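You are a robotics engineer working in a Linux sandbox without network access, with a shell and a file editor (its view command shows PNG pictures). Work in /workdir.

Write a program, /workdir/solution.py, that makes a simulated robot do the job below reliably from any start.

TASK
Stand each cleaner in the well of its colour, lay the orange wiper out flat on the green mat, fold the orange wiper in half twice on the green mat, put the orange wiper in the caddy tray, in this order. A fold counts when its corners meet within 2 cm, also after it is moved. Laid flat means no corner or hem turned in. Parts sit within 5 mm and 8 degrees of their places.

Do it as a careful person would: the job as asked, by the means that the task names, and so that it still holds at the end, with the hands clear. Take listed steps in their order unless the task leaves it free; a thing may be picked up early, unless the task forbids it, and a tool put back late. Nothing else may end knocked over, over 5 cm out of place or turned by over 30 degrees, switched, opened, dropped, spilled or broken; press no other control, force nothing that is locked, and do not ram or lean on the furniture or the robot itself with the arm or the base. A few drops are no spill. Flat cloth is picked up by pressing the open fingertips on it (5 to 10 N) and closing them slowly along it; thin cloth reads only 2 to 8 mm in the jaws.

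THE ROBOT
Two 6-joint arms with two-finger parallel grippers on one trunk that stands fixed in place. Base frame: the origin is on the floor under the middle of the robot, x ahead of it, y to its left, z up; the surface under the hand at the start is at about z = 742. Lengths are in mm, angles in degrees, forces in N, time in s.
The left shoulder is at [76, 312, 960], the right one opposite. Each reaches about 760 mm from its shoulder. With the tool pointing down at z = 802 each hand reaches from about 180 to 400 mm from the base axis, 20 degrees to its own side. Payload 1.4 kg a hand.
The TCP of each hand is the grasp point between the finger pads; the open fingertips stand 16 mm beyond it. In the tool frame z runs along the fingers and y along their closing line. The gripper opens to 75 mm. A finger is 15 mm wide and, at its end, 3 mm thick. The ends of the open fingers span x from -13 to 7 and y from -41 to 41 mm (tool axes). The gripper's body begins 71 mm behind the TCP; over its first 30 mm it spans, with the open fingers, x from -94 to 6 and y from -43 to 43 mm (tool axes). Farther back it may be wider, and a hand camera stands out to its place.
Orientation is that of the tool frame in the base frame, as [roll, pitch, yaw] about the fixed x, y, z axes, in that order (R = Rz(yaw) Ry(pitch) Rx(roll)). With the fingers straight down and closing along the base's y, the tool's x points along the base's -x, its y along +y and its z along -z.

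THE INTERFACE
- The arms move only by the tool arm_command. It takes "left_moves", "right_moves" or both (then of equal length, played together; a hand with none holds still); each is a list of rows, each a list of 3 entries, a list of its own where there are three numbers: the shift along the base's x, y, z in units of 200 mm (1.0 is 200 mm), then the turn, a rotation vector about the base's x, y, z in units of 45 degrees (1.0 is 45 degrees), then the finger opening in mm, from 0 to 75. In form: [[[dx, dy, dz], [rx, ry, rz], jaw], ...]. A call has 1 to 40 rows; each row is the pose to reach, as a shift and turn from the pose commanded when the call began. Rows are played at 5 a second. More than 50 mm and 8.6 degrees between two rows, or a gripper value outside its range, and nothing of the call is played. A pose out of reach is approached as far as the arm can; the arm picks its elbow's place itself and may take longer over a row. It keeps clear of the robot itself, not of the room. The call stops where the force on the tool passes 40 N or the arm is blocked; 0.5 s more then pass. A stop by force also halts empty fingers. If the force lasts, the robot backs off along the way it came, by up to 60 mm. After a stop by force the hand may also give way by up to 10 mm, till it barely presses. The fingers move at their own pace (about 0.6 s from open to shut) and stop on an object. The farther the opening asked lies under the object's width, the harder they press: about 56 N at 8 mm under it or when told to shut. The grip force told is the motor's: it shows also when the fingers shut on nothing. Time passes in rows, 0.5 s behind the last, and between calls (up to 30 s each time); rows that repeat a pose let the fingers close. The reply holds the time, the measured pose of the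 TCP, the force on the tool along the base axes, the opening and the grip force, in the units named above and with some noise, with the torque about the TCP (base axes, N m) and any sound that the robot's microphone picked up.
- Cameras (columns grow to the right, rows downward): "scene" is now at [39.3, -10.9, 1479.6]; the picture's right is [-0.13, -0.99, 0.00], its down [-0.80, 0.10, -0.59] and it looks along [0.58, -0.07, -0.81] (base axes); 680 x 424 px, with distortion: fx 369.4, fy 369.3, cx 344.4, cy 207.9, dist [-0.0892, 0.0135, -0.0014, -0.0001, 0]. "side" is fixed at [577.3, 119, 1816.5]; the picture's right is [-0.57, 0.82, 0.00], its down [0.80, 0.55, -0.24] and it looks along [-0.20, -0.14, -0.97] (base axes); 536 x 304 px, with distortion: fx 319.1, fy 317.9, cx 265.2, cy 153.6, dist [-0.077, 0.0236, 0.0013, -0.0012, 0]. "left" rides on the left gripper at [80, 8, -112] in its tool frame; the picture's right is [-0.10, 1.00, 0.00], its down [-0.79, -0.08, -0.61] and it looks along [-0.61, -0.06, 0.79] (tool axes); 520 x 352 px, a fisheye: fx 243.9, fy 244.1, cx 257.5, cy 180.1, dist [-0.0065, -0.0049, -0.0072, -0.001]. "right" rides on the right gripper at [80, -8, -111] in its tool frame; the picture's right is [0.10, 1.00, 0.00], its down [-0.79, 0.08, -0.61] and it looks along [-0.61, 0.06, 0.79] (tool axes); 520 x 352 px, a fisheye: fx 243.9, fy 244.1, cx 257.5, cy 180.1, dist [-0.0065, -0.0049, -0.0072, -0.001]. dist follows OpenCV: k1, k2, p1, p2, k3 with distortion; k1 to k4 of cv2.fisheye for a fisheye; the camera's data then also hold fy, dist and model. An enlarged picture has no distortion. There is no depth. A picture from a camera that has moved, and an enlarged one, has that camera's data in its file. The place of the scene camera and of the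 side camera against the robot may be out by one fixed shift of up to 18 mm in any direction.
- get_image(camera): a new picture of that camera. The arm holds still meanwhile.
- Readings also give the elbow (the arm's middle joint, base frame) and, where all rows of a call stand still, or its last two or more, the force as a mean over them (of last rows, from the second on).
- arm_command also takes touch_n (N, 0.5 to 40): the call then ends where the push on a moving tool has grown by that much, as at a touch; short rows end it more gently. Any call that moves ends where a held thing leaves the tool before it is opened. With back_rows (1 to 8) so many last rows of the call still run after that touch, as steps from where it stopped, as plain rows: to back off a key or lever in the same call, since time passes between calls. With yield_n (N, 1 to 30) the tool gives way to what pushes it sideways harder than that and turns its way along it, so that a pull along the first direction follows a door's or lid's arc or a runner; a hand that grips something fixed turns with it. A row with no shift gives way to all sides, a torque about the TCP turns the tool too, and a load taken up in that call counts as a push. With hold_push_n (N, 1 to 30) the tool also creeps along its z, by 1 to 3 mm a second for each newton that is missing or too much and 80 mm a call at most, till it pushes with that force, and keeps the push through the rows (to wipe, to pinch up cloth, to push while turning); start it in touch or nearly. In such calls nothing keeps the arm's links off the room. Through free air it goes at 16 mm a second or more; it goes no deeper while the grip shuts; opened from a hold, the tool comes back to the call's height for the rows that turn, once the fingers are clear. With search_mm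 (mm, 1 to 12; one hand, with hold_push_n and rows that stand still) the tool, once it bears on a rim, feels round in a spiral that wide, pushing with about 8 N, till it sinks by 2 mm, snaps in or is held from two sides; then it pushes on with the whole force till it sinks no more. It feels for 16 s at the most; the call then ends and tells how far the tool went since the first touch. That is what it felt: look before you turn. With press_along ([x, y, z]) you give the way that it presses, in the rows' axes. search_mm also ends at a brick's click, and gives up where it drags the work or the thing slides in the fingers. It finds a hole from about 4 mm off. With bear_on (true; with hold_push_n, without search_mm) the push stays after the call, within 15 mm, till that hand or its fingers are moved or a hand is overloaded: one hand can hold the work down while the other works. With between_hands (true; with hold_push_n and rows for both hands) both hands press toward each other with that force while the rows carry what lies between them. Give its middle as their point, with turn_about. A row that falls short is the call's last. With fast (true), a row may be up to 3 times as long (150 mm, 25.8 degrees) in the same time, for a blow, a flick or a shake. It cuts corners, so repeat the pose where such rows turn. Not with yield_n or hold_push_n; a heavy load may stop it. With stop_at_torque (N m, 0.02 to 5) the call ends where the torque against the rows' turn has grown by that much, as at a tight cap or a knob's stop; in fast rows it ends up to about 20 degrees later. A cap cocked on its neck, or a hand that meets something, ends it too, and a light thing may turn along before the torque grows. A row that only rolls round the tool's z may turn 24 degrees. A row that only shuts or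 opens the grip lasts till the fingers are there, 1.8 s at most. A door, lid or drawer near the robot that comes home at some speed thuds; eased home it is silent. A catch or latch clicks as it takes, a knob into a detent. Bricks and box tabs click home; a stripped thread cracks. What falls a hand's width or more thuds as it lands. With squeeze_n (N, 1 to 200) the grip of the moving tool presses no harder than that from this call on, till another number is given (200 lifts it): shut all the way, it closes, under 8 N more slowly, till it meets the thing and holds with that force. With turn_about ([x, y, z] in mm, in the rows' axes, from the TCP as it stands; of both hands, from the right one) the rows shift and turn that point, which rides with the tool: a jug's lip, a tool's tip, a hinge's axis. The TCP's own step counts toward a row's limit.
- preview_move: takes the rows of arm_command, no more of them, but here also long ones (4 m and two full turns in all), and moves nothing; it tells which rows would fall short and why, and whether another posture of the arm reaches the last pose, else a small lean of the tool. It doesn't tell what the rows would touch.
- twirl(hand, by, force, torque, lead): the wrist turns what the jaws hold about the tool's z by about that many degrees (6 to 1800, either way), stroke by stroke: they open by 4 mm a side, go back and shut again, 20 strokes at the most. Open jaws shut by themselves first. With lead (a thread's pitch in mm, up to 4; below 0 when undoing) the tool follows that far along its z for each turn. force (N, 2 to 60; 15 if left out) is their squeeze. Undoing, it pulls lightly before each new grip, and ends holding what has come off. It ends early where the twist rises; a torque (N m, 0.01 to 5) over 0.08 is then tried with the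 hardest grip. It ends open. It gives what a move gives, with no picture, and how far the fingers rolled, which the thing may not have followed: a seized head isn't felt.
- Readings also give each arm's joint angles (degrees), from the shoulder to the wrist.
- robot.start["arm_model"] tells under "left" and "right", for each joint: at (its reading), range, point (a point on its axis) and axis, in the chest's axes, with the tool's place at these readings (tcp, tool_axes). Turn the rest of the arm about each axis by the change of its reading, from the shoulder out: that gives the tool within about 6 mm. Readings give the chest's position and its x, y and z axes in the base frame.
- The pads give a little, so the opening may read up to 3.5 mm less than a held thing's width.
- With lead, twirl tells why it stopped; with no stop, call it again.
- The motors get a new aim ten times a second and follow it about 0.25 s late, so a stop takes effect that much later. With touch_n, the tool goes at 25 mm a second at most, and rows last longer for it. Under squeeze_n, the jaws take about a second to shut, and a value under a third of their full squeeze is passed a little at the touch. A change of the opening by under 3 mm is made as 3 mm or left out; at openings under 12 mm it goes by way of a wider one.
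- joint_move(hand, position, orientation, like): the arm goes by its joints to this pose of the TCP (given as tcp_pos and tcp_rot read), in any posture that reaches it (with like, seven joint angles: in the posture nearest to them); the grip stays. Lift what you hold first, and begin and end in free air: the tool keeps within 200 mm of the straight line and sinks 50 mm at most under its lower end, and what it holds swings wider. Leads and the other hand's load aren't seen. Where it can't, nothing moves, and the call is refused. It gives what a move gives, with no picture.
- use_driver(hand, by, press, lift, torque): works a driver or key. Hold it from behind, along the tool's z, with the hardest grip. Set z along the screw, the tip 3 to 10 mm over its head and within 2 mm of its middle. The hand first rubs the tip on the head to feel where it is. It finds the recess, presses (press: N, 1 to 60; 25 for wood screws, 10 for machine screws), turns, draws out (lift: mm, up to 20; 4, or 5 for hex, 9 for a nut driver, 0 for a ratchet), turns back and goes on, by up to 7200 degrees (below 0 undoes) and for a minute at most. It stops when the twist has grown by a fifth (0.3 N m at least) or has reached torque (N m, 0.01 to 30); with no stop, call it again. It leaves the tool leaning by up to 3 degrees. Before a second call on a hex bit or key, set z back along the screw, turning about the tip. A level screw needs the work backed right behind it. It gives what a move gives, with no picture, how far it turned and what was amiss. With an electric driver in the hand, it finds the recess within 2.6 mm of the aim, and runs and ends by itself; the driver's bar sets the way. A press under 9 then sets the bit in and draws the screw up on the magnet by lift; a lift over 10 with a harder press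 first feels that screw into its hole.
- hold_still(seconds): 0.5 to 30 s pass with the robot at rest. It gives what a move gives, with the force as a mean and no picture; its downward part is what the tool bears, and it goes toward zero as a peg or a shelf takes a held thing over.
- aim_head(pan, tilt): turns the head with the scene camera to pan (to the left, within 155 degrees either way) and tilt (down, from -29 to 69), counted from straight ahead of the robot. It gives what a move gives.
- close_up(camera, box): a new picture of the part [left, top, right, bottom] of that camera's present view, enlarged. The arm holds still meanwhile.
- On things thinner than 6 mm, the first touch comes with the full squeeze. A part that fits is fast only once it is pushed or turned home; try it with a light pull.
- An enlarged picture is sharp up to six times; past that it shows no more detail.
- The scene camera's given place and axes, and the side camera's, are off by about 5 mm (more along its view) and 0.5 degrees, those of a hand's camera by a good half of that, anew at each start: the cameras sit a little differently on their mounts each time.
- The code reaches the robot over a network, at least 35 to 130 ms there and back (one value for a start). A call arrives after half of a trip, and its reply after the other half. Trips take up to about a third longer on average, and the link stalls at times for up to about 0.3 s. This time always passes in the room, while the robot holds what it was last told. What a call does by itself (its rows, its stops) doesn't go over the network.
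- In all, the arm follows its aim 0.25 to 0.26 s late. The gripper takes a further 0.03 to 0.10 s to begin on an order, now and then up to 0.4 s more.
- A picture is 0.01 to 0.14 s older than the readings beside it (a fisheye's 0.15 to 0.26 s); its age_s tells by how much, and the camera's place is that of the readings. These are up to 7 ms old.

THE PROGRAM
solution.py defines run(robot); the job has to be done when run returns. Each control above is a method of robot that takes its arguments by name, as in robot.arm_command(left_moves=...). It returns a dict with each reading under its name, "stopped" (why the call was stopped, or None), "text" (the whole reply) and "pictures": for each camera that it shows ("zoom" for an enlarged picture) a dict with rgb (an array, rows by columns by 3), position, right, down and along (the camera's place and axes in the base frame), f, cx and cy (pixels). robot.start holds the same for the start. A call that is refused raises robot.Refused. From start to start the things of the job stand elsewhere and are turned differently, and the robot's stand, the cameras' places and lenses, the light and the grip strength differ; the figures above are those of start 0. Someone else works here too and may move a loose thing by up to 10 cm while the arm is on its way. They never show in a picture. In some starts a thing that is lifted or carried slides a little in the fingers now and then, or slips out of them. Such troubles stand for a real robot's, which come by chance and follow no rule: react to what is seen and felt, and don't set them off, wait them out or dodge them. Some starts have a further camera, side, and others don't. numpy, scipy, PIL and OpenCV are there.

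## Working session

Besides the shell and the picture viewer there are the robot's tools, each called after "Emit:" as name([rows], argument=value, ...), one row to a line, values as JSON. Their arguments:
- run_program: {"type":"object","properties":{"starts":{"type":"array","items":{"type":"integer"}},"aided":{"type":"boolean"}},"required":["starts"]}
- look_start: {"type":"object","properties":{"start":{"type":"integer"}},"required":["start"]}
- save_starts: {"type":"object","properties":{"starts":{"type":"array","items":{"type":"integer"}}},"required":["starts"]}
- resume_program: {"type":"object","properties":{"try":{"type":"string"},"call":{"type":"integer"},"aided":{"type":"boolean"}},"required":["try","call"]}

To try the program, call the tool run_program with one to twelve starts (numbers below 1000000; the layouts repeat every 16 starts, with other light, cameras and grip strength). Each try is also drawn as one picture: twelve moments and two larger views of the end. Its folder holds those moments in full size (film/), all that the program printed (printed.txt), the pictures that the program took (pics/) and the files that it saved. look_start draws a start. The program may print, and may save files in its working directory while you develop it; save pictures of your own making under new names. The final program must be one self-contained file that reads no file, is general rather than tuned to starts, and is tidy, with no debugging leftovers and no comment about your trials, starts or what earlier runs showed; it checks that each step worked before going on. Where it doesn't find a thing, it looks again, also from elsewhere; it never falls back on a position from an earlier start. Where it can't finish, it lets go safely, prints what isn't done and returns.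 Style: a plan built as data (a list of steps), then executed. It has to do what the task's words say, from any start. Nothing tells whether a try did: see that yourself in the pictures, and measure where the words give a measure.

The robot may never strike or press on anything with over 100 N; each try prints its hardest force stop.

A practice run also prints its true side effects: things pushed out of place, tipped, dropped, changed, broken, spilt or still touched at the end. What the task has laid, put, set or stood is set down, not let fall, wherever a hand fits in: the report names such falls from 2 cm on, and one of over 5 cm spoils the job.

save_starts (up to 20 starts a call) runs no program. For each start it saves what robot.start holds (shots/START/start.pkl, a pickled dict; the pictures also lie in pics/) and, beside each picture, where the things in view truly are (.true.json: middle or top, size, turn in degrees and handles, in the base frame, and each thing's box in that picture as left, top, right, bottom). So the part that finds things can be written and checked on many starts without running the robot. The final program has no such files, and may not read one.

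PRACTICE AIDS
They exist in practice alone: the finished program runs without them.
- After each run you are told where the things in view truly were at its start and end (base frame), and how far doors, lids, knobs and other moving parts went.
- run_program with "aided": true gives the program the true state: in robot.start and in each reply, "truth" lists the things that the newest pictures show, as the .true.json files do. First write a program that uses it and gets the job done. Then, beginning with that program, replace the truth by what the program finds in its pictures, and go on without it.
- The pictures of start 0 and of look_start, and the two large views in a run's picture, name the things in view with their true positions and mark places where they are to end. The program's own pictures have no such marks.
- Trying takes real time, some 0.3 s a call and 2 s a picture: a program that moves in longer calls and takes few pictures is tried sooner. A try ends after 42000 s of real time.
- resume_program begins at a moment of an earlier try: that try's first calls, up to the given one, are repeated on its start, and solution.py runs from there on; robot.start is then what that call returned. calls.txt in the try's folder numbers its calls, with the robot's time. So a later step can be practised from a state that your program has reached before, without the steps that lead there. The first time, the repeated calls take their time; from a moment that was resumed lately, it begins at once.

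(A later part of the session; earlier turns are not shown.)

```bash
cd /workdir; cat src/50_cleaners.py
```

```text
# ------------------------------------------------------------- the cleaners

# hole is the radius of the cleaner's well, and seat its place along the row of wells.
Cleaner = namedtuple("Cleaner", "name colour radius height cap_radius cap_height hole seat")
CLEANERS = (Cleaner("contact cleaner can", "red", 22.0, 125.0, 20.9, 30.0, 23.0, 66.5),
            Cleaner("alcohol bottle", "blue", 18.2, 100.0, 11.4, 21.0, 20.0, 12.5),
            Cleaner("swab tube", "green", 15.0, 90.0, 13.5, 21.5, 16.0, -34.5),
            Cleaner("grease pen", "yellow", 10.0, 110.0, 9.0, 21.0, 11.0, -74.5))
RIM_Z, FLOOR_Z = 778.0, 744.0
RING = 3.5  # the width of the coloured ring round each well

# How to move a cleaner: the poses that grip it where it is and in its well, each with the way that leads out.
Transfer = namedtuple("Transfer", "cleaner hand pick pick_exit place place_exit")
Ways = namedtuple("Ways", "poses exits cost gaps")


class Rod(namedtuple("Rod", "top axis")):
    """A cleaner's pose: the middle of its top, and the way from there to its foot."""

    def at(self, depth):
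        return self.top + np.multiply.outer(depth, self.axis)

    def placed(self, pose):
        return Rod(pose.pos + pose.rot @ self.top, pose.rot @ self.axis)


def barrel(rod, radius, depths, count=48):
    """Circles round a rod at these depths below its top."""
    first, second = np.linalg.svd(rod.axis[None])[2][1:]
    circle = radius * toward(np.arange(count) * 360 / count) @ [first, second]
    return (rod.at(depths)[:, None] + circle).reshape(-1, 3)


def hull(pixels):
    return pixels[cv2.convexHull(np.float32(pixels), returnPoints=False)[:, 0]]


def beyond(polygon, pixels):
    """How far each pixel lies outside a convex polygon."""
    normals = -leftward(unit(np.roll(polygon, -1, axis=0) - polygon))
    return (pixels @ normals.T - (polygon * normals).sum(axis=1)).max(axis=1)


def sight_caps(picture, cleaner, guess, spread, hinges=()):
    """The poses that explain a patch of a cleaner's colour as its cap, each after how well it does, best first.

    The top may lie off the guess by spread along the three axes, and the rod may have turned about the hinges."""
    def moved(x):
        return Rod(guess.top + x[:3] * spread, turn(x[3:] @ np.reshape(hinges, (-1, 3))) @ guess.axis)

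    def shape(x):
        return hull(picture.pixels(barrel(moved(x), cleaner.cap_radius, (0, cleaner.cap_height))))

    brush = cv2.getStructuringElement(cv2.MORPH_ELLIPSE, (1 + 2 * int(np.ptp(shape(np.zeros(3 + len(hinges))), axis=0).min() / 9),) * 2)
    labels, _ = ndimage.label(cv2.morphologyEx(np.uint8(mask_of(picture, cleaner.colour)), cv2.MORPH_OPEN, brush))
    found = [(0.0, guess)]
    for label in 1 + np.flatnonzero(np.bincount(labels.ravel())[1:] > 20):
        patch = np.argwhere(labels == label)[:, ::-1]
        across = np.linalg.svd(picture.rays(patch.mean(axis=0))[None])[2][1:]
        middle = guess.at(cleaner.cap_height / 2)
        x = vec(np.linalg.pinv(across * spread) @ across @ (picture.pos - middle), np.zeros(len(hinges)))
        if length(x) > 3 or not 0.35 < len(patch) / max(cv2.contourArea(np.float32(shape(x))), 1) < 2.2:
            continue
        border = outline(labels == label)
        x = robust_fit(lambda x: beyond(shape(x), border) + 0.9, x, (6, 1), lambda x: x, 5 / len(border) ** 0.5)
        shared = np.sum(beyond(shape(x), patch) < 0)
        found.append((shared / (cv2.contourArea(np.float32(shape(x))) + len(patch) - shared), moved(x)))
    return sorted(found, key=lambda item: -item[0])


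class Row(namedtuple("Row", "middle yaw")):
    """The caddy's row of wells; yaw is the heading from the tray to the wells."""

    def at(self, ahead, left):
        axis = toward(self.yaw)
        return self.middle + at_height(np.multiply.outer(ahead, axis) + np.multiply.outer(left, leftward(axis)), 0)

    def well(self, cleaner):
        return self.at(0, cleaner.seat)


def sight_wells(picture, guess, reach, cleaners, hidden):
    """The row of wells within reach of the guess, by the rings for these cleaners, or None.

    hidden are cleaners with their poses, in front of the rings."""
    masks = {cleaner: np.uint8(mask_of(picture, cleaner.colour)) for cleaner in cleaners}
    for cleaner, rod in hidden:
        cover = hull(picture.pixels(barrel(rod, cleaner.radius + 1, (0, cleaner.height))))
        cv2.fillConvexPoly(masks[cleaner], np.int32(cover), 0)
    steps = np.arange(-reach - 100, reach + 100.1, 1.5)
    ground = guess.middle + at_height(np.stack(np.meshgrid(steps, steps), axis=-1), 0)
    pixels = picture.pixels(ground)
    around = np.hypot(*np.meshgrid(*[np.arange(-33, 33.1, 1.5)] * 2))
    scores = {}
    for cleaner, mask in masks.items():
        ring, beside = (abs(around - cleaner.hole - RING / 2 - off) < 1.6 for off in (0, 5))
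        scores[cleaner] = cv2.filter2D(sample(mask, pixels) * picture.inside(pixels), -1,
                                       ring / ring.sum() - beside / beside.sum())
    yaws = guess.yaw + (np.arange(-30, 30.1, 1.5) if len(cleaners) > 1 else vec(0))
    votes = np.array([sum(np.roll(score, -np.int32(np.round(cleaner.seat * leftward(toward(yaw)) / 1.5))[::-1], (0, 1))
                          for cleaner, score in scores.items()) for yaw in yaws])
    k, *cell = np.unravel_index(np.argmax(votes), votes.shape)
    if votes.max() < 0.15 + 0.1 * len(cleaners):
        return None
    row = Row(ground[tuple(cell)], yaws[k])
    rays = {cleaner: picture.rays(np.argwhere(mask)[:, ::-1]) for cleaner, mask in masks.items() if mask.any()}

    def misses(x):
        moved = Row(row.middle + x[:3], row.yaw + x[3])
        return [length(strike(picture.pos, part, moved.middle[2]) - moved.well(cleaner)[:2]) - cleaner.hole - RING / 2
                for cleaner, part in rays.items()]

    x, whole = np.zeros(4), rays
    for band in (4.5, 3.2):
        rays = whole
        rays = {cleaner: part[abs(miss) < band] for (cleaner, part), miss in zip(whole.items(), misses(x))}
        x = robust_fit(lambda x: vec(*misses(x)), x, (6,), lambda x: x / 8, 8 / sum(map(len, rays.values())) ** 0.5)
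    return Row(row.middle + x[:3], row.yaw + x[3])


def sight_foot(picture, cleaner, well, rod, spread, resting):
    """The middle of a well and the shift of a held cleaner, from how its foot covers the dark hole; or None.

    The cleaner may lie off its guess by the rows of spread; a resting one stands on the rim."""
    def cover(shift, growth):
        sole = barrel(rod, cleaner.radius + growth - 1, (cleaner.height,))
        side = barrel(rod, cleaner.radius + growth, cleaner.height - vec(2, 45))
        return hull(picture.pixels(np.vstack([sole, side]) + shift))

    def border(mask):
        pixels = np.argwhere(mask & ~ndimage.binary_erosion(mask, border_value=1))[::2, ::-1]
        return pixels[length(strike(picture.pos, picture.rays(pixels), well[2]) - well[:2]) < cleaner.hole + 7]

    dark = cv2.GaussianBlur(np.float32(picture.rgb), (0, 0), 0.8).max(axis=-1) < 18
    inner = border(ndimage.binary_opening(dark, iterations=2))
    outer = border(ndimage.binary_closing(dark | mask_of(picture, cleaner.colour), iterations=2))
    outer = outer[beyond(cover(3 * rod.axis, 2), outer) > 0]
    if min(len(inner), len(outer)) < 50:
        return None
    rays, grain = (picture.rays(inner), picture.rays(outer)), length(well - picture.pos) / picture.lens[0, 0]

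    def misses(x):
        hole, ring = (length(strike(picture.pos, part, well[2] + x[2]) - well[:2] - x[:2]) - cleaner.hole for part in rays)
        return vec(np.maximum(hole, -grain * beyond(cover(x[3:6] @ spread, x[6]), inner)), ring - RING) + grain / 2

    def prior(x):
        height = (rod.at(cleaner.height) + x[3:6] @ spread - well - x[:3])[2]
        return vec(x[:3] / 3, x[3:6], x[6] / 0.35, resting * height / 0.2)

    fits = [robust_fit(misses, vec(np.zeros(5), slide, 0), (1.2, 0.4, 0.15), prior, 40 / len(inner) ** 0.5)
            for slide in (0, -1.2, 1.2)]
    x = min(fits, key=lambda x: np.minimum(abs(misses(x)), 0.5).sum())
    LOG('     fit', x[:3], x[3:6] * length(spread), x[6], 100 * np.mean(abs(misses(x)) < 0.35))
    SHOT(picture, 'foot', lines=[barrel(Rod(well + x[:3], UP), cleaner.hole, (0,)), barrel(rod, cleaner.radius + x[6], (cleaner.height - 2,)) + x[3:6] @ spread], extra=dict(colour=cleaner.colour, well=well, rod=rod, spread=spread, resting=resting))
    return (well + x[:3], x[3:6] @ spread) if np.mean(abs(misses(x)) < 0.35) > 0.45 else None


class Caddy:
    """Finding the cleaners and standing them in their wells."""

    LEANS = np.arange(-20, 70, 6.0)
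    DEPTHS = vec(12, 5)  # of the grip, below the cap
    AZIMUTHS = np.arange(-130, 131, 10.0)
    SLANTS = vec(0.8, 0.2)  # of the way in and out: 1 is along the fingers, 0 straight up

    # From the middle of the row of wells: how far ahead and to the left, half the size, and the top.
    PARTS = {"wells": (0, -2, (32, 100), RIM_Z), "front rim": (-229, -2, (3, 100), 768),
             "left rim": (-131, 96, (100, 3), 768), "right rim": (-131, -100, (100, 3), 768)}

    def __init__(self, bench):
        self.bench, self.rig = bench, bench.rig
        self.row, self.rods, self.seated = None, {}, set()

    def seat(self, cleaner):
        return Rod(at_height(self.row.well(cleaner), FLOOR_Z + cleaner.height), -UP)

    @staticmethod
    def post(cleaner, rod):
        return Post(rod.top[:2], cleaner.radius, rod.top[2])

    def locate(self, cleaner, picture):
        """Where a cleaner stands by a picture of the scene, with a closer look if that is news; or None."""
        def lies_at(rod, other):
            return length(strike(picture.pos, rod.top - picture.pos, other.top[2]) - other.top[:2]) < 5

        anywhere = Rod(vec(self.bench.on_mat(200, 250), TABLE_Z + cleaner.height), -UP)
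        rods = [rod for match, rod in sight_caps(picture, cleaner, anywhere, vec(130, 170, 0.2)) if match > 0.5]
        if cleaner in self.rods and any(lies_at(rod, self.rods[cleaner]) for rod in rods):
            return self.rods[cleaner]
        for rod in rods[:4]:
            closer = self.rig.look_at("scene", barrel(rod, 45, (-70, 40)))
            match, rod = sight_caps(closer, cleaner, rod, vec(35, 35, 0.2))[0]
            LOG('  closer', cleaner.colour, 100 * match)
            if match > 0.79:
                return self.seat(cleaner) if lies_at(rod, self.seat(cleaner)) else rod
        return None

    def survey(self):
        """Look for the caddy and the cleaners with the scene camera."""
        bench = self.bench
        area = at_height(bench.on_mat(vec(-60, -60, 450, 450), vec(-120, 560, -120, 560)), 800.0)
        picture = self.rig.look_at("scene", area)
        row = sight_wells(picture, self.row or Row(vec(bench.on_mat(60, 320), RIM_Z), bench.mat_yaw), 120,
                          CLEANERS, [(cleaner, self.seat(cleaner)) for cleaner in self.seated])
        if row is None:
            raise Trouble("the caddy is not to be seen")
        self.row = Row(vec(strike(picture.pos, row.middle - picture.pos, RIM_Z), RIM_Z), row.yaw)
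        bench.tray = self.row.at(-131, -2)[:2], row.yaw
        for name, (ahead, left, half, top) in self.PARTS.items():
            bench.things[name] = Block(self.row.at(ahead, left)[:2], row.yaw, half, TABLE_Z, top)
        for cleaner in CLEANERS:
            rod = self.locate(cleaner, picture)
            LOG('survey', cleaner.colour, rod and rod.top, ERR(bench, cleaner, rod))
            if rod is None:
                self.rods.pop(cleaner, None)
                self.seated.discard(cleaner)
                continue
            (self.seated.add if rod.top[2] > TABLE_Z + cleaner.height + 2 else self.seated.discard)(cleaner)
            self.rods[cleaner] = rod
            bench.things[cleaner.name] = self.post(cleaner, rod)
        SHOT(picture, 'survey', marks=[self.row.well(c) for c in CLEANERS] + [r.top for r in self.rods.values()])

    def ways_in(self, hand, cleaner, rod, opening, rise, others):
        """All ways to grip an upright cleaner: poses, exits, a cost, and the gaps to the fixed and the other things."""
        lean, depth, azimuth, slant = np.meshgrid(self.LEANS, self.DEPTHS + cleaner.cap_height, self.AZIMUTHS,
                                                  self.SLANTS, indexing="ij")
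        poses = Pose(rod.top - depth[..., None] * UP, tool(azimuth.ravel(), lean.ravel()).reshape(*lean.shape, 3, 3))
        back = slant * np.tan(np.radians(np.clip(lean, 0, 48)))
        exits = (depth + 40)[..., None] * at_height(-back[..., None] * toward(azimuth), 1.0)
        arm = self.rig.arms[hand]
        room = np.min([arm.room(shifted(poses, shift)) for shift in (0, exits, rise * UP)], axis=0)
        reached = room > 3
        cost = np.where(reached, 2 * np.maximum(12 - room, 0) + 0.2 * abs(lean) + 2 * np.maximum(-lean, 0)
                        + 3 * (depth.max() > depth) + 0.04 * abs(wrap(azimuth - arm.bearing(rod.top))) + 1 - slant, np.inf)
        ways = Pose(poses.pos[reached] + np.multiply.outer((0, 0.45, 1), exits[reached]), poses.rot[reached])
        groups = {"fixed": [TABLE, *self.bench.obstacles([other.name for other in CLEANERS])], **others}
        gaps = {name: np.full(cost.shape, np.inf) for name in groups}
        for name, group in groups.items():
            if reached.any():
                gaps[name][reached] = clearance(ways, gripper_points(opening), group).min(axis=0)
        return Ways(poses, exits, cost, gaps)

    def blindness(self, hand, cleaner, poses, post):
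        """A cost for how far a post hides a cleaner's well from the camera of the hand that brings the cleaner."""
        well = self.row.well(cleaner)
        eyes = placed(poses, self.rig.mounts[hand].pos[None]) + (RIM_Z - FLOOR_Z) * UP
        gap = post.distance(well + (eyes - well) * np.linspace(0.05, 0.8, 16)[:, None]).min(axis=-1)
        return 300 * np.clip(0.9 - gap / cleaner.radius, 0, 1) ** 2

    def choose(self):
        """The transfer with which the safest order of all that are still to be made begins."""
        waiting = [cleaner for cleaner in self.rods if cleaner not in self.seated]
        options, blind = {}, {}
        for cleaner, hand in itertools.product(waiting, HANDS):
            others = {(other, seated): [self.post(other, self.seat(other) if seated else self.rods[other])]
                      for other in self.rods for seated in (False, True) if other != cleaner}
            options[cleaner, hand] = (
                self.ways_in(hand, cleaner, self.rods[cleaner], 2 * cleaner.radius + 18, 20, others),
                self.ways_in(hand, cleaner, self.seat(cleaner), 2 * cleaner.radius + 8, 50, others))
            blind[cleaner, hand] = {key: self.blindness(hand, cleaner, options[cleaner, hand][1].poses, post)
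                                    for key, (post,) in others.items()}

        @functools.cache
        def best(cleaner, seated):
            found = []
            for hand in HANDS:
                costs, around = [], [(other, other in seated) for other in self.rods if other != cleaner]
                for _, _, cost, gaps in options[cleaner, hand]:
                    gap = np.min([gaps[key] for key in ["fixed", *around]], axis=0)
                    costs.append(cost + 0.25 * np.maximum(18 - gap, 0) ** 2 + 1000 * (gap < 2))
                costs[1] += sum(blind[cleaner, hand][key] for key in around)
                total = sum(cost.min(axis=(2, 3)) for cost in costs)
                grip = np.unravel_index(np.argmin(total), total.shape)
                ends = []
                for (poses, exits, _, gaps), cost in zip(options[cleaner, hand], costs):
                    k = grip + np.unravel_index(np.argmin(cost[grip]), cost.shape[2:])
                    ends += [Pose(poses.pos[k], poses.rot[k]), exits[k]]
                found.append((total[grip], Transfer(cleaner, hand, *ends)))
            return min(found, key=lambda item: item[0])

        orders = [[best(cleaner, frozenset(self.seated.union(order[:k]))) for k, cleaner in enumerate(order)]
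                  for order in itertools.permutations(waiting)]
        order = min(orders, key=lambda order: sum(min(cost, 3000 - 100 * k) for k, (cost, _) in enumerate(order)))
        LOG('order', *[f"{t.cleaner.colour} {t.hand[0]} c{c:.0f} lean{np.degrees(np.arcsin(-t.pick.rot[2, 0])):.0f} az{heading(-leftward(t.pick.rot[:2, 1])):.0f}/{heading(-leftward(t.place.rot[:2, 1])):.0f} |" for c, t in order])
        if order[0][0] >= 1000:
            raise Trouble(f"no hand has room to move the {order[0][1].cleaner.name}")
        return order[0][1]

    def pick(self, transfer):
        """Take a cleaner off the table; tell its pose in the tool frame."""
        rig, cleaner, hand = self.rig, transfer.cleaner, transfer.hand
        self.bench.travel({hand: shifted(transfer.pick, transfer.pick_exit)}, {hand: 2 * cleaner.radius + 18})
        rig.wait(0.5)
        picture = rig.look(hand)
        SHOT(picture, 'before', marks=[r.top for r in self.rods.values()])
        for other, known in self.rods.items():
            sightings = [(match, length(unit(rod.top - picture.pos) - unit(known.top - picture.pos)) > 0.07)
                         for match, rod in sight_caps(picture, other, known, vec(40, 40, 3)) if match]
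            if sightings and sightings[0][0] > 0.87 and all(elsewhere for _, elsewhere in sightings):
                raise Trouble(f"the {other.name} has been moved")
        known = self.rods[cleaner]
        picture = rig.look_at(hand, barrel(known, cleaner.cap_radius + 15, (-12, cleaner.cap_height + 12)))
        match, rod = sight_caps(picture, cleaner, known, vec(5, 5, 4))[0]
        shift = rod.top - known.top
        LOG('  before', shift, 100 * match)
        if match < 0.6:
            raise Trouble(f"the {cleaner.name} is not where it was")
        grip = shifted(transfer.pick, shift)
        rig.move({hand: shifted(grip, 0.5 * transfer.pick_exit)}, step=20)
        rig.move({hand: grip}, step=14)
        rig.settle({hand: grip})
        HAND(hand, f'  at grip {tip_of(grip)}')
        rig.stand({hand: np.linspace(rig.width(hand), 2 * cleaner.radius - 10, 6).tolist() + [0, 0]})
        HAND(hand, '  gripped')
        if abs(rig.width(hand) - 2 * cleaner.radius + 1.2) > 3:
            raise Trouble(f"the fingers did not shut on the {cleaner.name}")
        pose = rig.pose(hand)
        return Rod((rod.top - pose.pos) @ pose.rot * [1, 0, 1], unit(rod.axis @ pose.rot * [1, 0, 1]))

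    def carry(self, transfer, held, goal):
        cleaner, hand = transfer.cleaner, transfer.hand
        load = barrel(held, cleaner.radius, np.linspace(0, cleaner.height, 8), 8)
        self.rig.move({hand: shifted(self.rig.pose(hand), 12 * UP)}, step=10)
        self.rig.move({hand: self.bench.route(hand, goal, [load], [cleaner.name])}, step=30)

    def lower(self, hand, forces):
        """Let the hand sink, with these forces in turn, till it bears on something."""
        for force in forces:
            height = self.rig.tip(hand)[2]
            self.rig.stand({hand: [0] * (3 + force)}, hold_push_n=force, press_along=[0, 0, -1])
            LOG('   lower', height - self.rig.tip(hand)[2], self.rig.state[hand + '_ft_force'])
            if height - self.rig.tip(hand)[2] < 0.8 * force + 1:
                return

    def release(self, transfer, way_out):
        self.rig.stand({transfer.hand: [2 * transfer.cleaner.radius + 8] * 2})
        self.rig.move({transfer.hand: shifted(self.rig.pose(transfer.hand), way_out)}, step=20)

    def insert(self, transfer, held):
        """Bring a held cleaner's foot over its well, watching it, and lower it to the bottom."""
        rig, cleaner, hand = self.rig, transfer.cleaner, transfer.hand
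        self.carry(transfer, held, shifted(transfer.place, (RIM_Z - FLOOR_Z + 18) * UP))
        rig.wait(0.5)
        picture = rig.look_at(hand, barrel(Rod(self.row.well(cleaner), UP), cleaner.hole + 22, (0,)))
        row = sight_wells(picture, self.row, 18, [cleaner], [(cleaner, held.placed(rig.pose(hand)))])
        SHOT(picture, 'rings', lines=[barrel(Rod(row.well(cleaner), UP), cleaner.hole, (0,))] if row else [])
        if row is None:
            raise Trouble(f"the well of the {cleaner.name} is not where it was")
        LOG('  rings', row.middle - self.row.middle, ERR(self.bench, cleaner, held.placed(rig.pose(hand))))
        rot = turn(np.degrees(np.cross(transfer.place.rot @ held.axis, -UP))) @ transfer.place.rot
        spread = np.array([2 * np.cross([0, 1, 0], held.axis), [0, 1, 0], 4 * held.axis])
        well, foot = row.well(cleaner), held.at(cleaner.height)

        def watch(resting):
            pose = rig.pose(hand)
            picture = rig.look_at(hand, barrel(Rod(well, UP), cleaner.hole + 8, (0, 10)))
            seen = sight_foot(picture, cleaner, well, held.placed(pose), spread @ pose.rot.T, resting)
            if seen: LOG('   foot', placed(pose, (held.at(cleaner.height) + seen[1] @ pose.rot)[None])[0] - seen[0], 'resting' if resting else '')
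            else: LOG('   foot unseen')
            return (seen[0], held.at(cleaner.height) + seen[1] @ pose.rot) if seen else (well, foot)

        def depth():
            return well[2] - placed(rig.pose(hand), foot[None])[0, 2]

        for attempt in range(6):
            for height in (11, 7.5, 4.5, 2.5):
                rig.nudge(hand, Pose(well + height * UP - rot @ foot, rot))
                if height > 3:
                    well, foot = watch(resting=False)
            LOG('   FOOT', placed(rig.pose(hand), foot[None])[0] - well)
            self.lower(hand, (3, 4, 5, 5))
            if depth() > 7:
                break
            well, foot = watch(resting=True)
            held, spread = Rod(foot - cleaner.height * held.axis, held.axis), 0.8 * unit(spread)
            if abs(rig.width(hand) - 2 * cleaner.radius) > 5:
                raise Trouble(f"the {cleaner.name} has slipped in the fingers")
        else:
            raise Trouble(f"the {cleaner.name} does not go into its well")
        if depth() < RIM_Z - FLOOR_Z - 6:
            self.lower(hand, (8, 8))
        LOG('   END', placed(rig.pose(hand), foot[None])[0] - well, 'attempts', attempt + 1)
        self.release(transfer, transfer.place_exit)
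        self.bench.things[cleaner.name] = self.post(cleaner, self.seat(cleaner))
        self.seated.add(cleaner)

    def put_back(self, transfer, held):
        self.carry(transfer, held, shifted(transfer.pick, 12 * UP))
        self.lower(transfer.hand, (3, 3, 3, 3))
        self.release(transfer, transfer.pick_exit)

    def move(self, transfer):
        """Make one transfer; a cleaner that cannot be brought into its well is stood where it was."""
        held = self.pick(transfer)
        try:
            self.insert(transfer, held)
        except Trouble:
            if self.rig.jaw[transfer.hand] == 0 and self.rig.width(transfer.hand) > 10:
                self.put_back(transfer, held)
            raise

    def fill(self):
        """Stand in its well each cleaner that stands elsewhere."""
        for _ in CLEANERS:
            self.survey()
            if self.seated == set(self.rods):
                return
            transfer = self.choose()
            self.move(transfer)
            self.bench.park(transfer.hand)

    def is_full(self):
        self.survey()
        return len(self.seated) == len(CLEANERS)
```

```bash
cd /workdir; cat src/60_cloth.py src/70_spread.py
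```

```text
# ---------------------------------------------------------------- the wiper

# Where and how to set the fingertips down. The hand's azimuth may be off by about play, or by a whole period.
# With sweep 0 the fingers meet at the spot; with 1 or -1 the one to the left or right stays there, and the other,
# lowered by a roll of the hand, comes to it.
Hold = namedtuple("Hold", "spot azimuth play opening sweep lean period roll", defaults=(56, 0, 0, 180, 0))
Stance = namedtuple("Stance", "pose opening shift")


class Outline:
    """The wiper's outline on the table, anticlockwise, a point every 2 mm."""

    def __init__(self, points):
        points = ndimage.gaussian_filter1d(points, 1.0, axis=0, mode="wrap")
        if cv2.contourArea(np.float32(points), True) < 0:
            points = points[::-1]
        closed = np.vstack([points, points[:1]])
        walked = np.cumsum(vec(0, length(np.diff(closed, axis=0))))
        steps = np.arange(0, walked[-1], 2.0)
        self.points = np.stack([np.interp(steps, walked, closed[:, k]) for k in (0, 1)], axis=-1)
        self.share = cv2.contourArea(np.float32(self.points)) / WIPER_SIZE ** 2
        self.middle = self.points.mean(axis=0)
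        self.bend = self.turning(15)

    def __getitem__(self, k):
        return self.points[k % len(self.points)]

    def turning(self, span):
        """By how many degrees the outline turns at each of its points."""
        k = np.arange(len(self.points))
        return wrap(heading(self[k + span] - self[k]) - heading(self[k] - self[k - span]))

    def inward(self, k):
        return unit(leftward(unit(self[k + 18] - self[k]) - unit(self[k - 18] - self[k])))

    def vertex(self, k):
        """Where the two hems that end near point k meet, and the ways in which they leave it."""
        (a, onward), (b, backward) = [self.line(k + way * np.arange(6, 28)) for way in (1, -1)]
        meet = a + onward * ((b - a) @ leftward(backward)) / (onward @ leftward(backward) or 1e-9)
        return (meet if length(meet - self[k]) < 8 else self[k]), onward, backward

    def line(self, indices):
        points = self[indices]
        way = np.linalg.svd(points - points.mean(axis=0))[2][0]
        return points.mean(axis=0), way * np.sign(way @ (points[-1] - points[0]))

    def corners(self):
        """The places where the outline comes to a point, each with how far it is from a clean right angle."""
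        peaks = (self.bend == ndimage.maximum_filter1d(self.bend, 25, mode="wrap")) & (self.bend > 45)
        flaw = 0.6 * abs(self.bend - 90) + 0.7 * np.maximum(65 - self.turning(5), 0)
        return [(k, flaw[k]) for k in np.flatnonzero(peaks)]

    def straight_from(self, k, way):
        """The far end of the nearly straight stretch that runs from point k one way, and its worth."""
        best = (-np.inf, k)
        for count in range(40, 175):
            end = (k + way * count) % len(self.points)
            chord = self[end] - self[k]
            bulge = abs((self[k + way * np.arange(count)] - self[k]) @ leftward(unit(chord))).max()
            if length(chord) > WIPER_SIZE + 12 or bulge > 36:
                break
            best = max(best, (length(chord) - 4 * bulge + 0.6 * min(self.bend[end], 90), end))
        return best[::-1]

    def quad(self, ahead):
        """Where the lines along its four sides meet, seen toward ahead: near right, far right, far left, near left."""
        yaw = ahead + wrap(cv2.minAreaRect(np.float32(self.points))[2] - ahead, 90)
        normals = toward(yaw + vec(180, 270, 0, 90))
        out = self.points @ normals.T
        nearest, lines = np.argmax(out - out.max(axis=0), axis=1), []
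        for side, normal in enumerate(normals):
            points = self.points[nearest == side]
            along = points @ leftward(normal)
            points = points[abs(along - (along.max() + along.min()) / 2) < 0.42 * np.ptp(along) + 1]
            way, point = cv2.fitLine(np.float32(points), cv2.DIST_L1, 0, 0.01, 0.01).reshape(2, 2)
            normal = leftward(way) if abs(way @ normal) < 0.5 else normal
            lines.append(vec(normal, -normal @ point))
        meets = np.cross(lines, np.roll(lines, -1, axis=0))
        return meets[:, :2] / meets[:, 2:]

    def nearest(self, place):
        return self.points[np.argmin(length(self.points - place[..., None, :]), axis=-1)]


class Wiper:
    """Seeing, pinching and carrying the orange wiper."""

    def __init__(self, bench):
        self.bench, self.rig = bench, bench.rig

    def outline(self):
        area = at_height(self.bench.on_mat(vec(-215, -215, 260, 260), vec(-380, 260, -380, 260)), MAT_Z)
        picture = self.rig.look_at("scene", area)
        points = picture.places(outline(largest(mask_of(picture, "orange"))), MAT_Z + 3)
        if len(points) < 40:
            raise Trouble("the wiper is not to be seen")
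        SEEN(self, picture, Outline(points))  #dev
        return Outline(points)

    def stance(self, hand, hold, walls=()):
        """The way, nearest to the one wished for, to set both fingertips on the table; or None."""
        turns, tips = (grid.ravel() for grid in np.meshgrid(np.arange(-180, 180, 5.0), np.arange(-35, 36, 5.0)))
        off = wrap(turns, hold.period)
        staying = hold.sweep * toward(hold.azimuth + off + 90)
        rots = turn(at_height(-hold.roll * leftward(staying), 0)) @ tool(hold.azimuth + turns, hold.lean + tips)
        poses = tip_pose(at_height(hold.spot - hold.opening / 2 * staying, MAT_Z + 2), rots)
        room = self.rig.arms[hand].room(poses)
        cost = (abs(off) * 10 / hold.play + 1.5 * np.maximum(abs(off) - hold.play, 0) + 0.5 * abs(tips)
                + 0.1 * abs(wrap(hold.azimuth + turns) + 45 * SIDE[hand]) + 3 * np.maximum(min(12, 2 + hold.play) - room, 0))
        body = np.vstack([gripper_points(hold.opening) + [0, side * hold.opening / 2, 0] for side in {hold.sweep, -hold.sweep}])
        pose = self.bench.cheapest(hand, poses, np.where(room > 4, cost, np.inf), body, walls)
        return pose and Stance(pose, hold.opening, at_height(hold.spot - tip_of(pose)[:2], 0))

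    def stances(self, holds):
        walls = walls_between({hand: hold.spot for hand, hold in holds.items()})
        found = {hand: self.stance(hand, hold, walls[hand]) for hand, hold in holds.items()}
        if not all(found.values()):
            raise Trouble("the wiper lies where the hands have no room")
        return found

    def hover(self, stances, height=13):
        """Bring the fingertips to rest just above their spots."""
        self.bench.travel({hand: shifted(stance.pose, (height + 13) * UP) for hand, stance in stances.items()},
                          {hand: stance.opening for hand, stance in stances.items()})
        self.rig.settle({hand: shifted(stance.pose, height * UP) for hand, stance in stances.items()})

    def press(self, hands, force, rows=8, **options):
        self.rig.stand({hand: [self.rig.jaw[hand]] * rows for hand in hands},
                       hold_push_n=force, press_along=[0, 0, -1], **options)

    def rub(self, hand, shift, force=2):
        """Move a hand along the table while it presses on it."""
        start, count = self.rig.reading(hand), 2 + int(length(shift) / 7)
        self.rig.play({hand: [shifted(start, vec(share * shift, 0)) for share in np.arange(1, count + 1) / count]},
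                      hold_push_n=force, press_along=[0, 0, -1])

    def raise_hands(self, hands, height=30):
        self.rig.try_move({hand: shifted(self.rig.pose(hand), height * UP) for hand in hands}, step=15)

    def pinch(self, stances, height=13):
        self.hover(stances, height)
        return self.nip(stances)

    def nip(self, stances):
        """Press the open fingertips on the cloth, shut them and lift a little; tell whether all have cloth."""
        rig = self.rig
        self.press(stances, 8, 7)
        for hand in stances: HAND(hand, f'down {tip_of(stances[hand].pose)}')  #dev
        for _ in range(4):
            jaws = {hand: vec(np.linspace(max(rig.width(hand), 7), 7, 7), 0, 0, 0) for hand in stances}
            tracks = {hand: [shifted(rig.reading(hand), stance.shift * (jaws[hand][0] - jaw) / stance.opening)
                             for jaw in jaws[hand]] for hand, stance in stances.items()}
            if not rig.play(tracks, jaws, hold_push_n=8, press_along=[0, 0, -1]):
                break
        for hand in stances: HAND(hand, 'shut')  #dev
        self.raise_hands(stances)
        LOG('NIP', [rig.width(hand) for hand in stances])  #dev
        return self.holds(stances)

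    def holds(self, hands=HANDS):
        return all(self.rig.jaw[hand] == 0 and self.rig.width(hand) > 0.5 for hand in hands)

    def lead(self, legs, step=30):
        """Lead the hands along; each leg tells for each of them where its fingertips are to be and its wished turn."""
        rig = self.rig
        routes = {hand: [rig.pose(hand)] for hand in legs[0]}
        for start, end in zip([{hand: Pose(rig.tip(hand), rig.pose(hand).rot) for hand in routes}] + legs, legs):
            count = 1 + int(max(max(length(end[hand].pos - start[hand].pos) / 70,
                                    length(turn_between(start[hand].rot, end[hand].rot)) / 20) for hand in routes))
            for share in np.arange(1, count + 1) / count:
                wishes = {hand: between(start[hand], end[hand], share) for hand in routes}
                walls, limbs = walls_between({hand: wish.pos for hand, wish in wishes.items()}), []
                for hand in sorted(routes, key=lambda hand: -wishes[hand].pos[0]):
                    routes[hand].append(self.bench.aloft(hand, *wishes[hand], walls=walls[hand] + limbs, opening=4,
                                                         after=routes[hand][-1]))
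                    limbs = rig.arms[hand].limbs(routes[hand][-1])
        rig.move({hand: route[1:] for hand, route in routes.items()}, step)

    def let_go(self, hands=HANDS):
        """Bring what the hands hold down to the mat, open them and draw them aside."""
        rig, bench = self.rig, self.bench
        laden = [hand for hand in hands if self.holds([hand])]
        if laden:
            middle = np.mean([rig.tip(hand) for hand in laden], axis=0)
            shift = (np.clip(middle[:2], bench.mat - 70, bench.mat + 70) - middle[:2]) * (middle[2] > MAT_Z + 60)
            with contextlib.suppress(Trouble):
                self.lead([{hand: Pose(at_height(rig.tip(hand)[:2] + shift, z), rig.pose(hand).rot) for hand in laden}
                           for z in (middle[2], MAT_Z + 20)])
        rig.stand({hand: [max(rig.jaw[hand], opening) for opening in (20, 40)] for hand in hands})
        bench.park(*sorted(hands, key=lambda hand: rig.tip(hand)[0]))


class Spreader(Wiper):
    """Opening the crumpled wiper and laying it out flat."""

    def __init__(self, bench):
        super().__init__(bench)
        self.last_held, self.mishaps = [], 0

    def target(self):
        """The place on the mat for the flat wiper, where both hands can work on it."""
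        x, y = self.bench.mat
        return vec(max(375, x - 25), np.clip(-130, y - 35, y + 35))

    def drag(self, shape):
        """Lift the wiper by one end and draw it across the mat, so that a corner trails behind."""
        rig, (_, y) = self.rig, self.bench.mat
        free = (np.min([length(shape.points - place) for place in self.last_held], axis=0) if self.last_held
                else length(shape.points - shape.middle) - 0.5 * np.maximum(shape.points[:, 0] - shape.middle[0], 0))
        k = np.argmax(free + 0.3 * np.clip(shape.bend, 0, 90) - 2 * np.maximum(215 - shape.points[:, 0], 0)
                      - 2 * np.maximum(shape.points[:, 1] - y - 170, 0))
        hold = Hold(shape[k] + (45 if shape.turning(5)[k] > 50 else 22) * shape.inward(k), heading(shape.inward(k)) - 90, 60)
        if not self.pinch(self.stances({"right": hold})):
            self.last_held = [hold.spot]
            raise Trouble("the fingers have missed the wiper")
        leftwards = shape.middle[1] < y - 110
        path = ((-320, 420), (-210, 370), (160, 40), (172, 18)) if leftwards else ((170, 410), (60, 360), (-305, 40), (-320, 18))
        rot = tool(azimuth_of(rig.pose("right")), 0)
        self.lead([{"right": Pose(tip, rot)} for tip in
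                   [at_height(rig.tip("right"), 950)] + [vec(365, y + left, MAT_Z + up) for left, up in path[:1]]], 36)
        self.lead([{"right": Pose(vec(365, y + left, MAT_Z + up), rot)} for left, up in path[1:]], 36)
        self.last_held = [rig.tip("right")[:2]]
        self.let_go(["right"])

    @staticmethod
    def hold_at(shape, k, way):
        """How to take the stretch of the outline that runs from point k one way. Pinched corners would curl."""
        k += way * (ALONG() // 2 if shape.bend[k] > 45 else 12 if shape.bend[k] < -10 else 0)
        inward = leftward(unit(shape[k + 9] - shape[k - 9]))
        return Hold(shape[k] + 40 * inward, heading(inward) - 90, 12 if shape.share > 0.62 else 25, 52, sweep=1, roll=3)

    def hems(self, shape):
        """Stretches of the outline that may be one hem, as first point, last point and way; the likeliest first."""
        def freedom(k):
            return min([280] + [length(shape[k] - place) for place in self.last_held])

        found = []
        for (k, flaw), way in itertools.product(shape.corners(), (1, -1)):
            end, worth = shape.straight_from(k, way)
            skew = abs(wrap(heading(shape[end] - shape[k]) - 90, 180))
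            found.append((0.3 * worth + 0.2 * freedom(k) + 0.12 * freedom(end) - flaw - 0.15 * skew, k, end, way))
        if shape.share > 0.62:
            found.append((np.inf, *np.argmax(shape.points @ toward(vec(-40, 40)).T, axis=0), 1))
        return [hem for score, *hem in sorted(found, reverse=True) if score > 60]

    def pair(self, shape):
        """Stances at both ends of a hem, or None."""
        for k, end, way in self.hems(shape):
            holds = sorted([self.hold_at(shape, k, way), self.hold_at(shape, end, -way)], key=lambda hold: -hold.spot[1])
            span = holds[0].spot - holds[1].spot
            if length(span) > 95 and abs(heading(span) - 90) < 85:
                with contextlib.suppress(Trouble):
                    LOG('PAIR', span); MARK([h.spot for h in holds])  #dev
                    return self.stances(dict(zip(HANDS, holds)))
        return None

    def stretch(self):
        """Draw the hands apart till the cloth between them is taut; tell how far apart they are then."""
        rig = self.rig
        for rows in (8, 20, 20):
            before = rig.tip("right")
            rig.stand({"right": [0] * rows}, hold_push_n=3, press_along=unit(at_height(before - rig.tip("left"), 0)).tolist())
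            gap = length(rig.tip("right") - rig.tip("left"))
            LOG('stretch', length(rig.tip("right") - before), 'gap', gap)  #dev
            if not self.holds():
                raise Trouble("the wiper has slipped out of the fingers")
            if length(rig.tip("right") - before) < 2.2 * rows or gap > 380:
                break
        return gap

    def lay(self, stances):
        """Take the wiper up with both hands, let it hang open and draw it onto the mat."""
        rig, target = self.rig, self.target()
        if not self.pinch(stances):
            raise Trouble("the fingers have missed the wiper")
        span = rig.tip("left") - rig.tip("right")
        azimuth = azimuth_of(rig.pose("right")) + wrap(90 - heading(span))
        rots = {"left": tool(-85, 0), "right": tool(85 if azimuth > -10 else -85, 0)}

        def leg(x, gap, height, tilt=0):
            y = min(target[1], self.bench.mat[1] + 35) + max(100 - gap / 2, 0)
            return {hand: Pose(vec(x, y + SIDE[hand] * gap / 2, MAT_Z + height), turn([0, -tilt, 0]) @ rots[hand])
                    for hand in HANDS}

        def drop(gap):
            return np.hypot(258, max(240 - gap, 0))

        gap = length(span) - 3
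        self.lead([{hand: Pose(at_height(rig.tip(hand), MAT_Z + 120), tool(azimuth_of(rig.pose(hand)), 0)) for hand in HANDS},
                   leg(430, gap, drop(gap) + 40)], 36)
        if gap < WIPER_SIZE - 2 * ALONG() - 22:
            gap = self.stretch() - 5
        JAWS(self, 'hang')  #dev
        end = target[0] - 106
        self.lead([leg(600, gap, drop(gap) + 15)], 25)
        rig.wait(0.8)
        self.lead([leg(540, gap, drop(gap) - 12), leg(end + 45, gap, 45, 20), leg(end, gap, 20, 25)], 26)
        JAWS(self, 'low')  #dev
        self.last_held = [rig.tip(hand)[:2] for hand in HANDS]
        rig.stand(dict.fromkeys(HANDS, [12, 24]))
        rig.try_move({hand: shifted(rig.pose(hand), vec(-25, 0, 10)) for hand in HANDS}, 8)
        JAWS(self, 'free')  #dev
        self.bench.park(*HANDS)

    def is_flat(self):
        shape = self.outline()
        corners = shape.quad(0)
        hems = np.roll(corners, -1, axis=0) - corners
        LOG('sides', length(hems), 'cuts', length(shape.nearest(corners) - corners))  #dev
        return (shape.share > 0.94 and length(shape.middle - self.target()) < 55 and abs(heading(hems[0] - hems[2])) < 15
                and length(hems).min() > WIPER_SIZE - 13 and length(shape.nearest(corners) - corners).max() < 14)

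    def spread(self):
        """Make one move that brings the wiper nearer to lying flat."""
        shape = self.outline()
        stances = self.last_held and self.mishaps < 2 and self.pair(shape)
        TAG('lay' if stances else 'drag')  #dev
        self.mishaps += 1
        if stances:
            self.lay(stances)
        else:
            self.drag(shape)
        self.mishaps = 0
```

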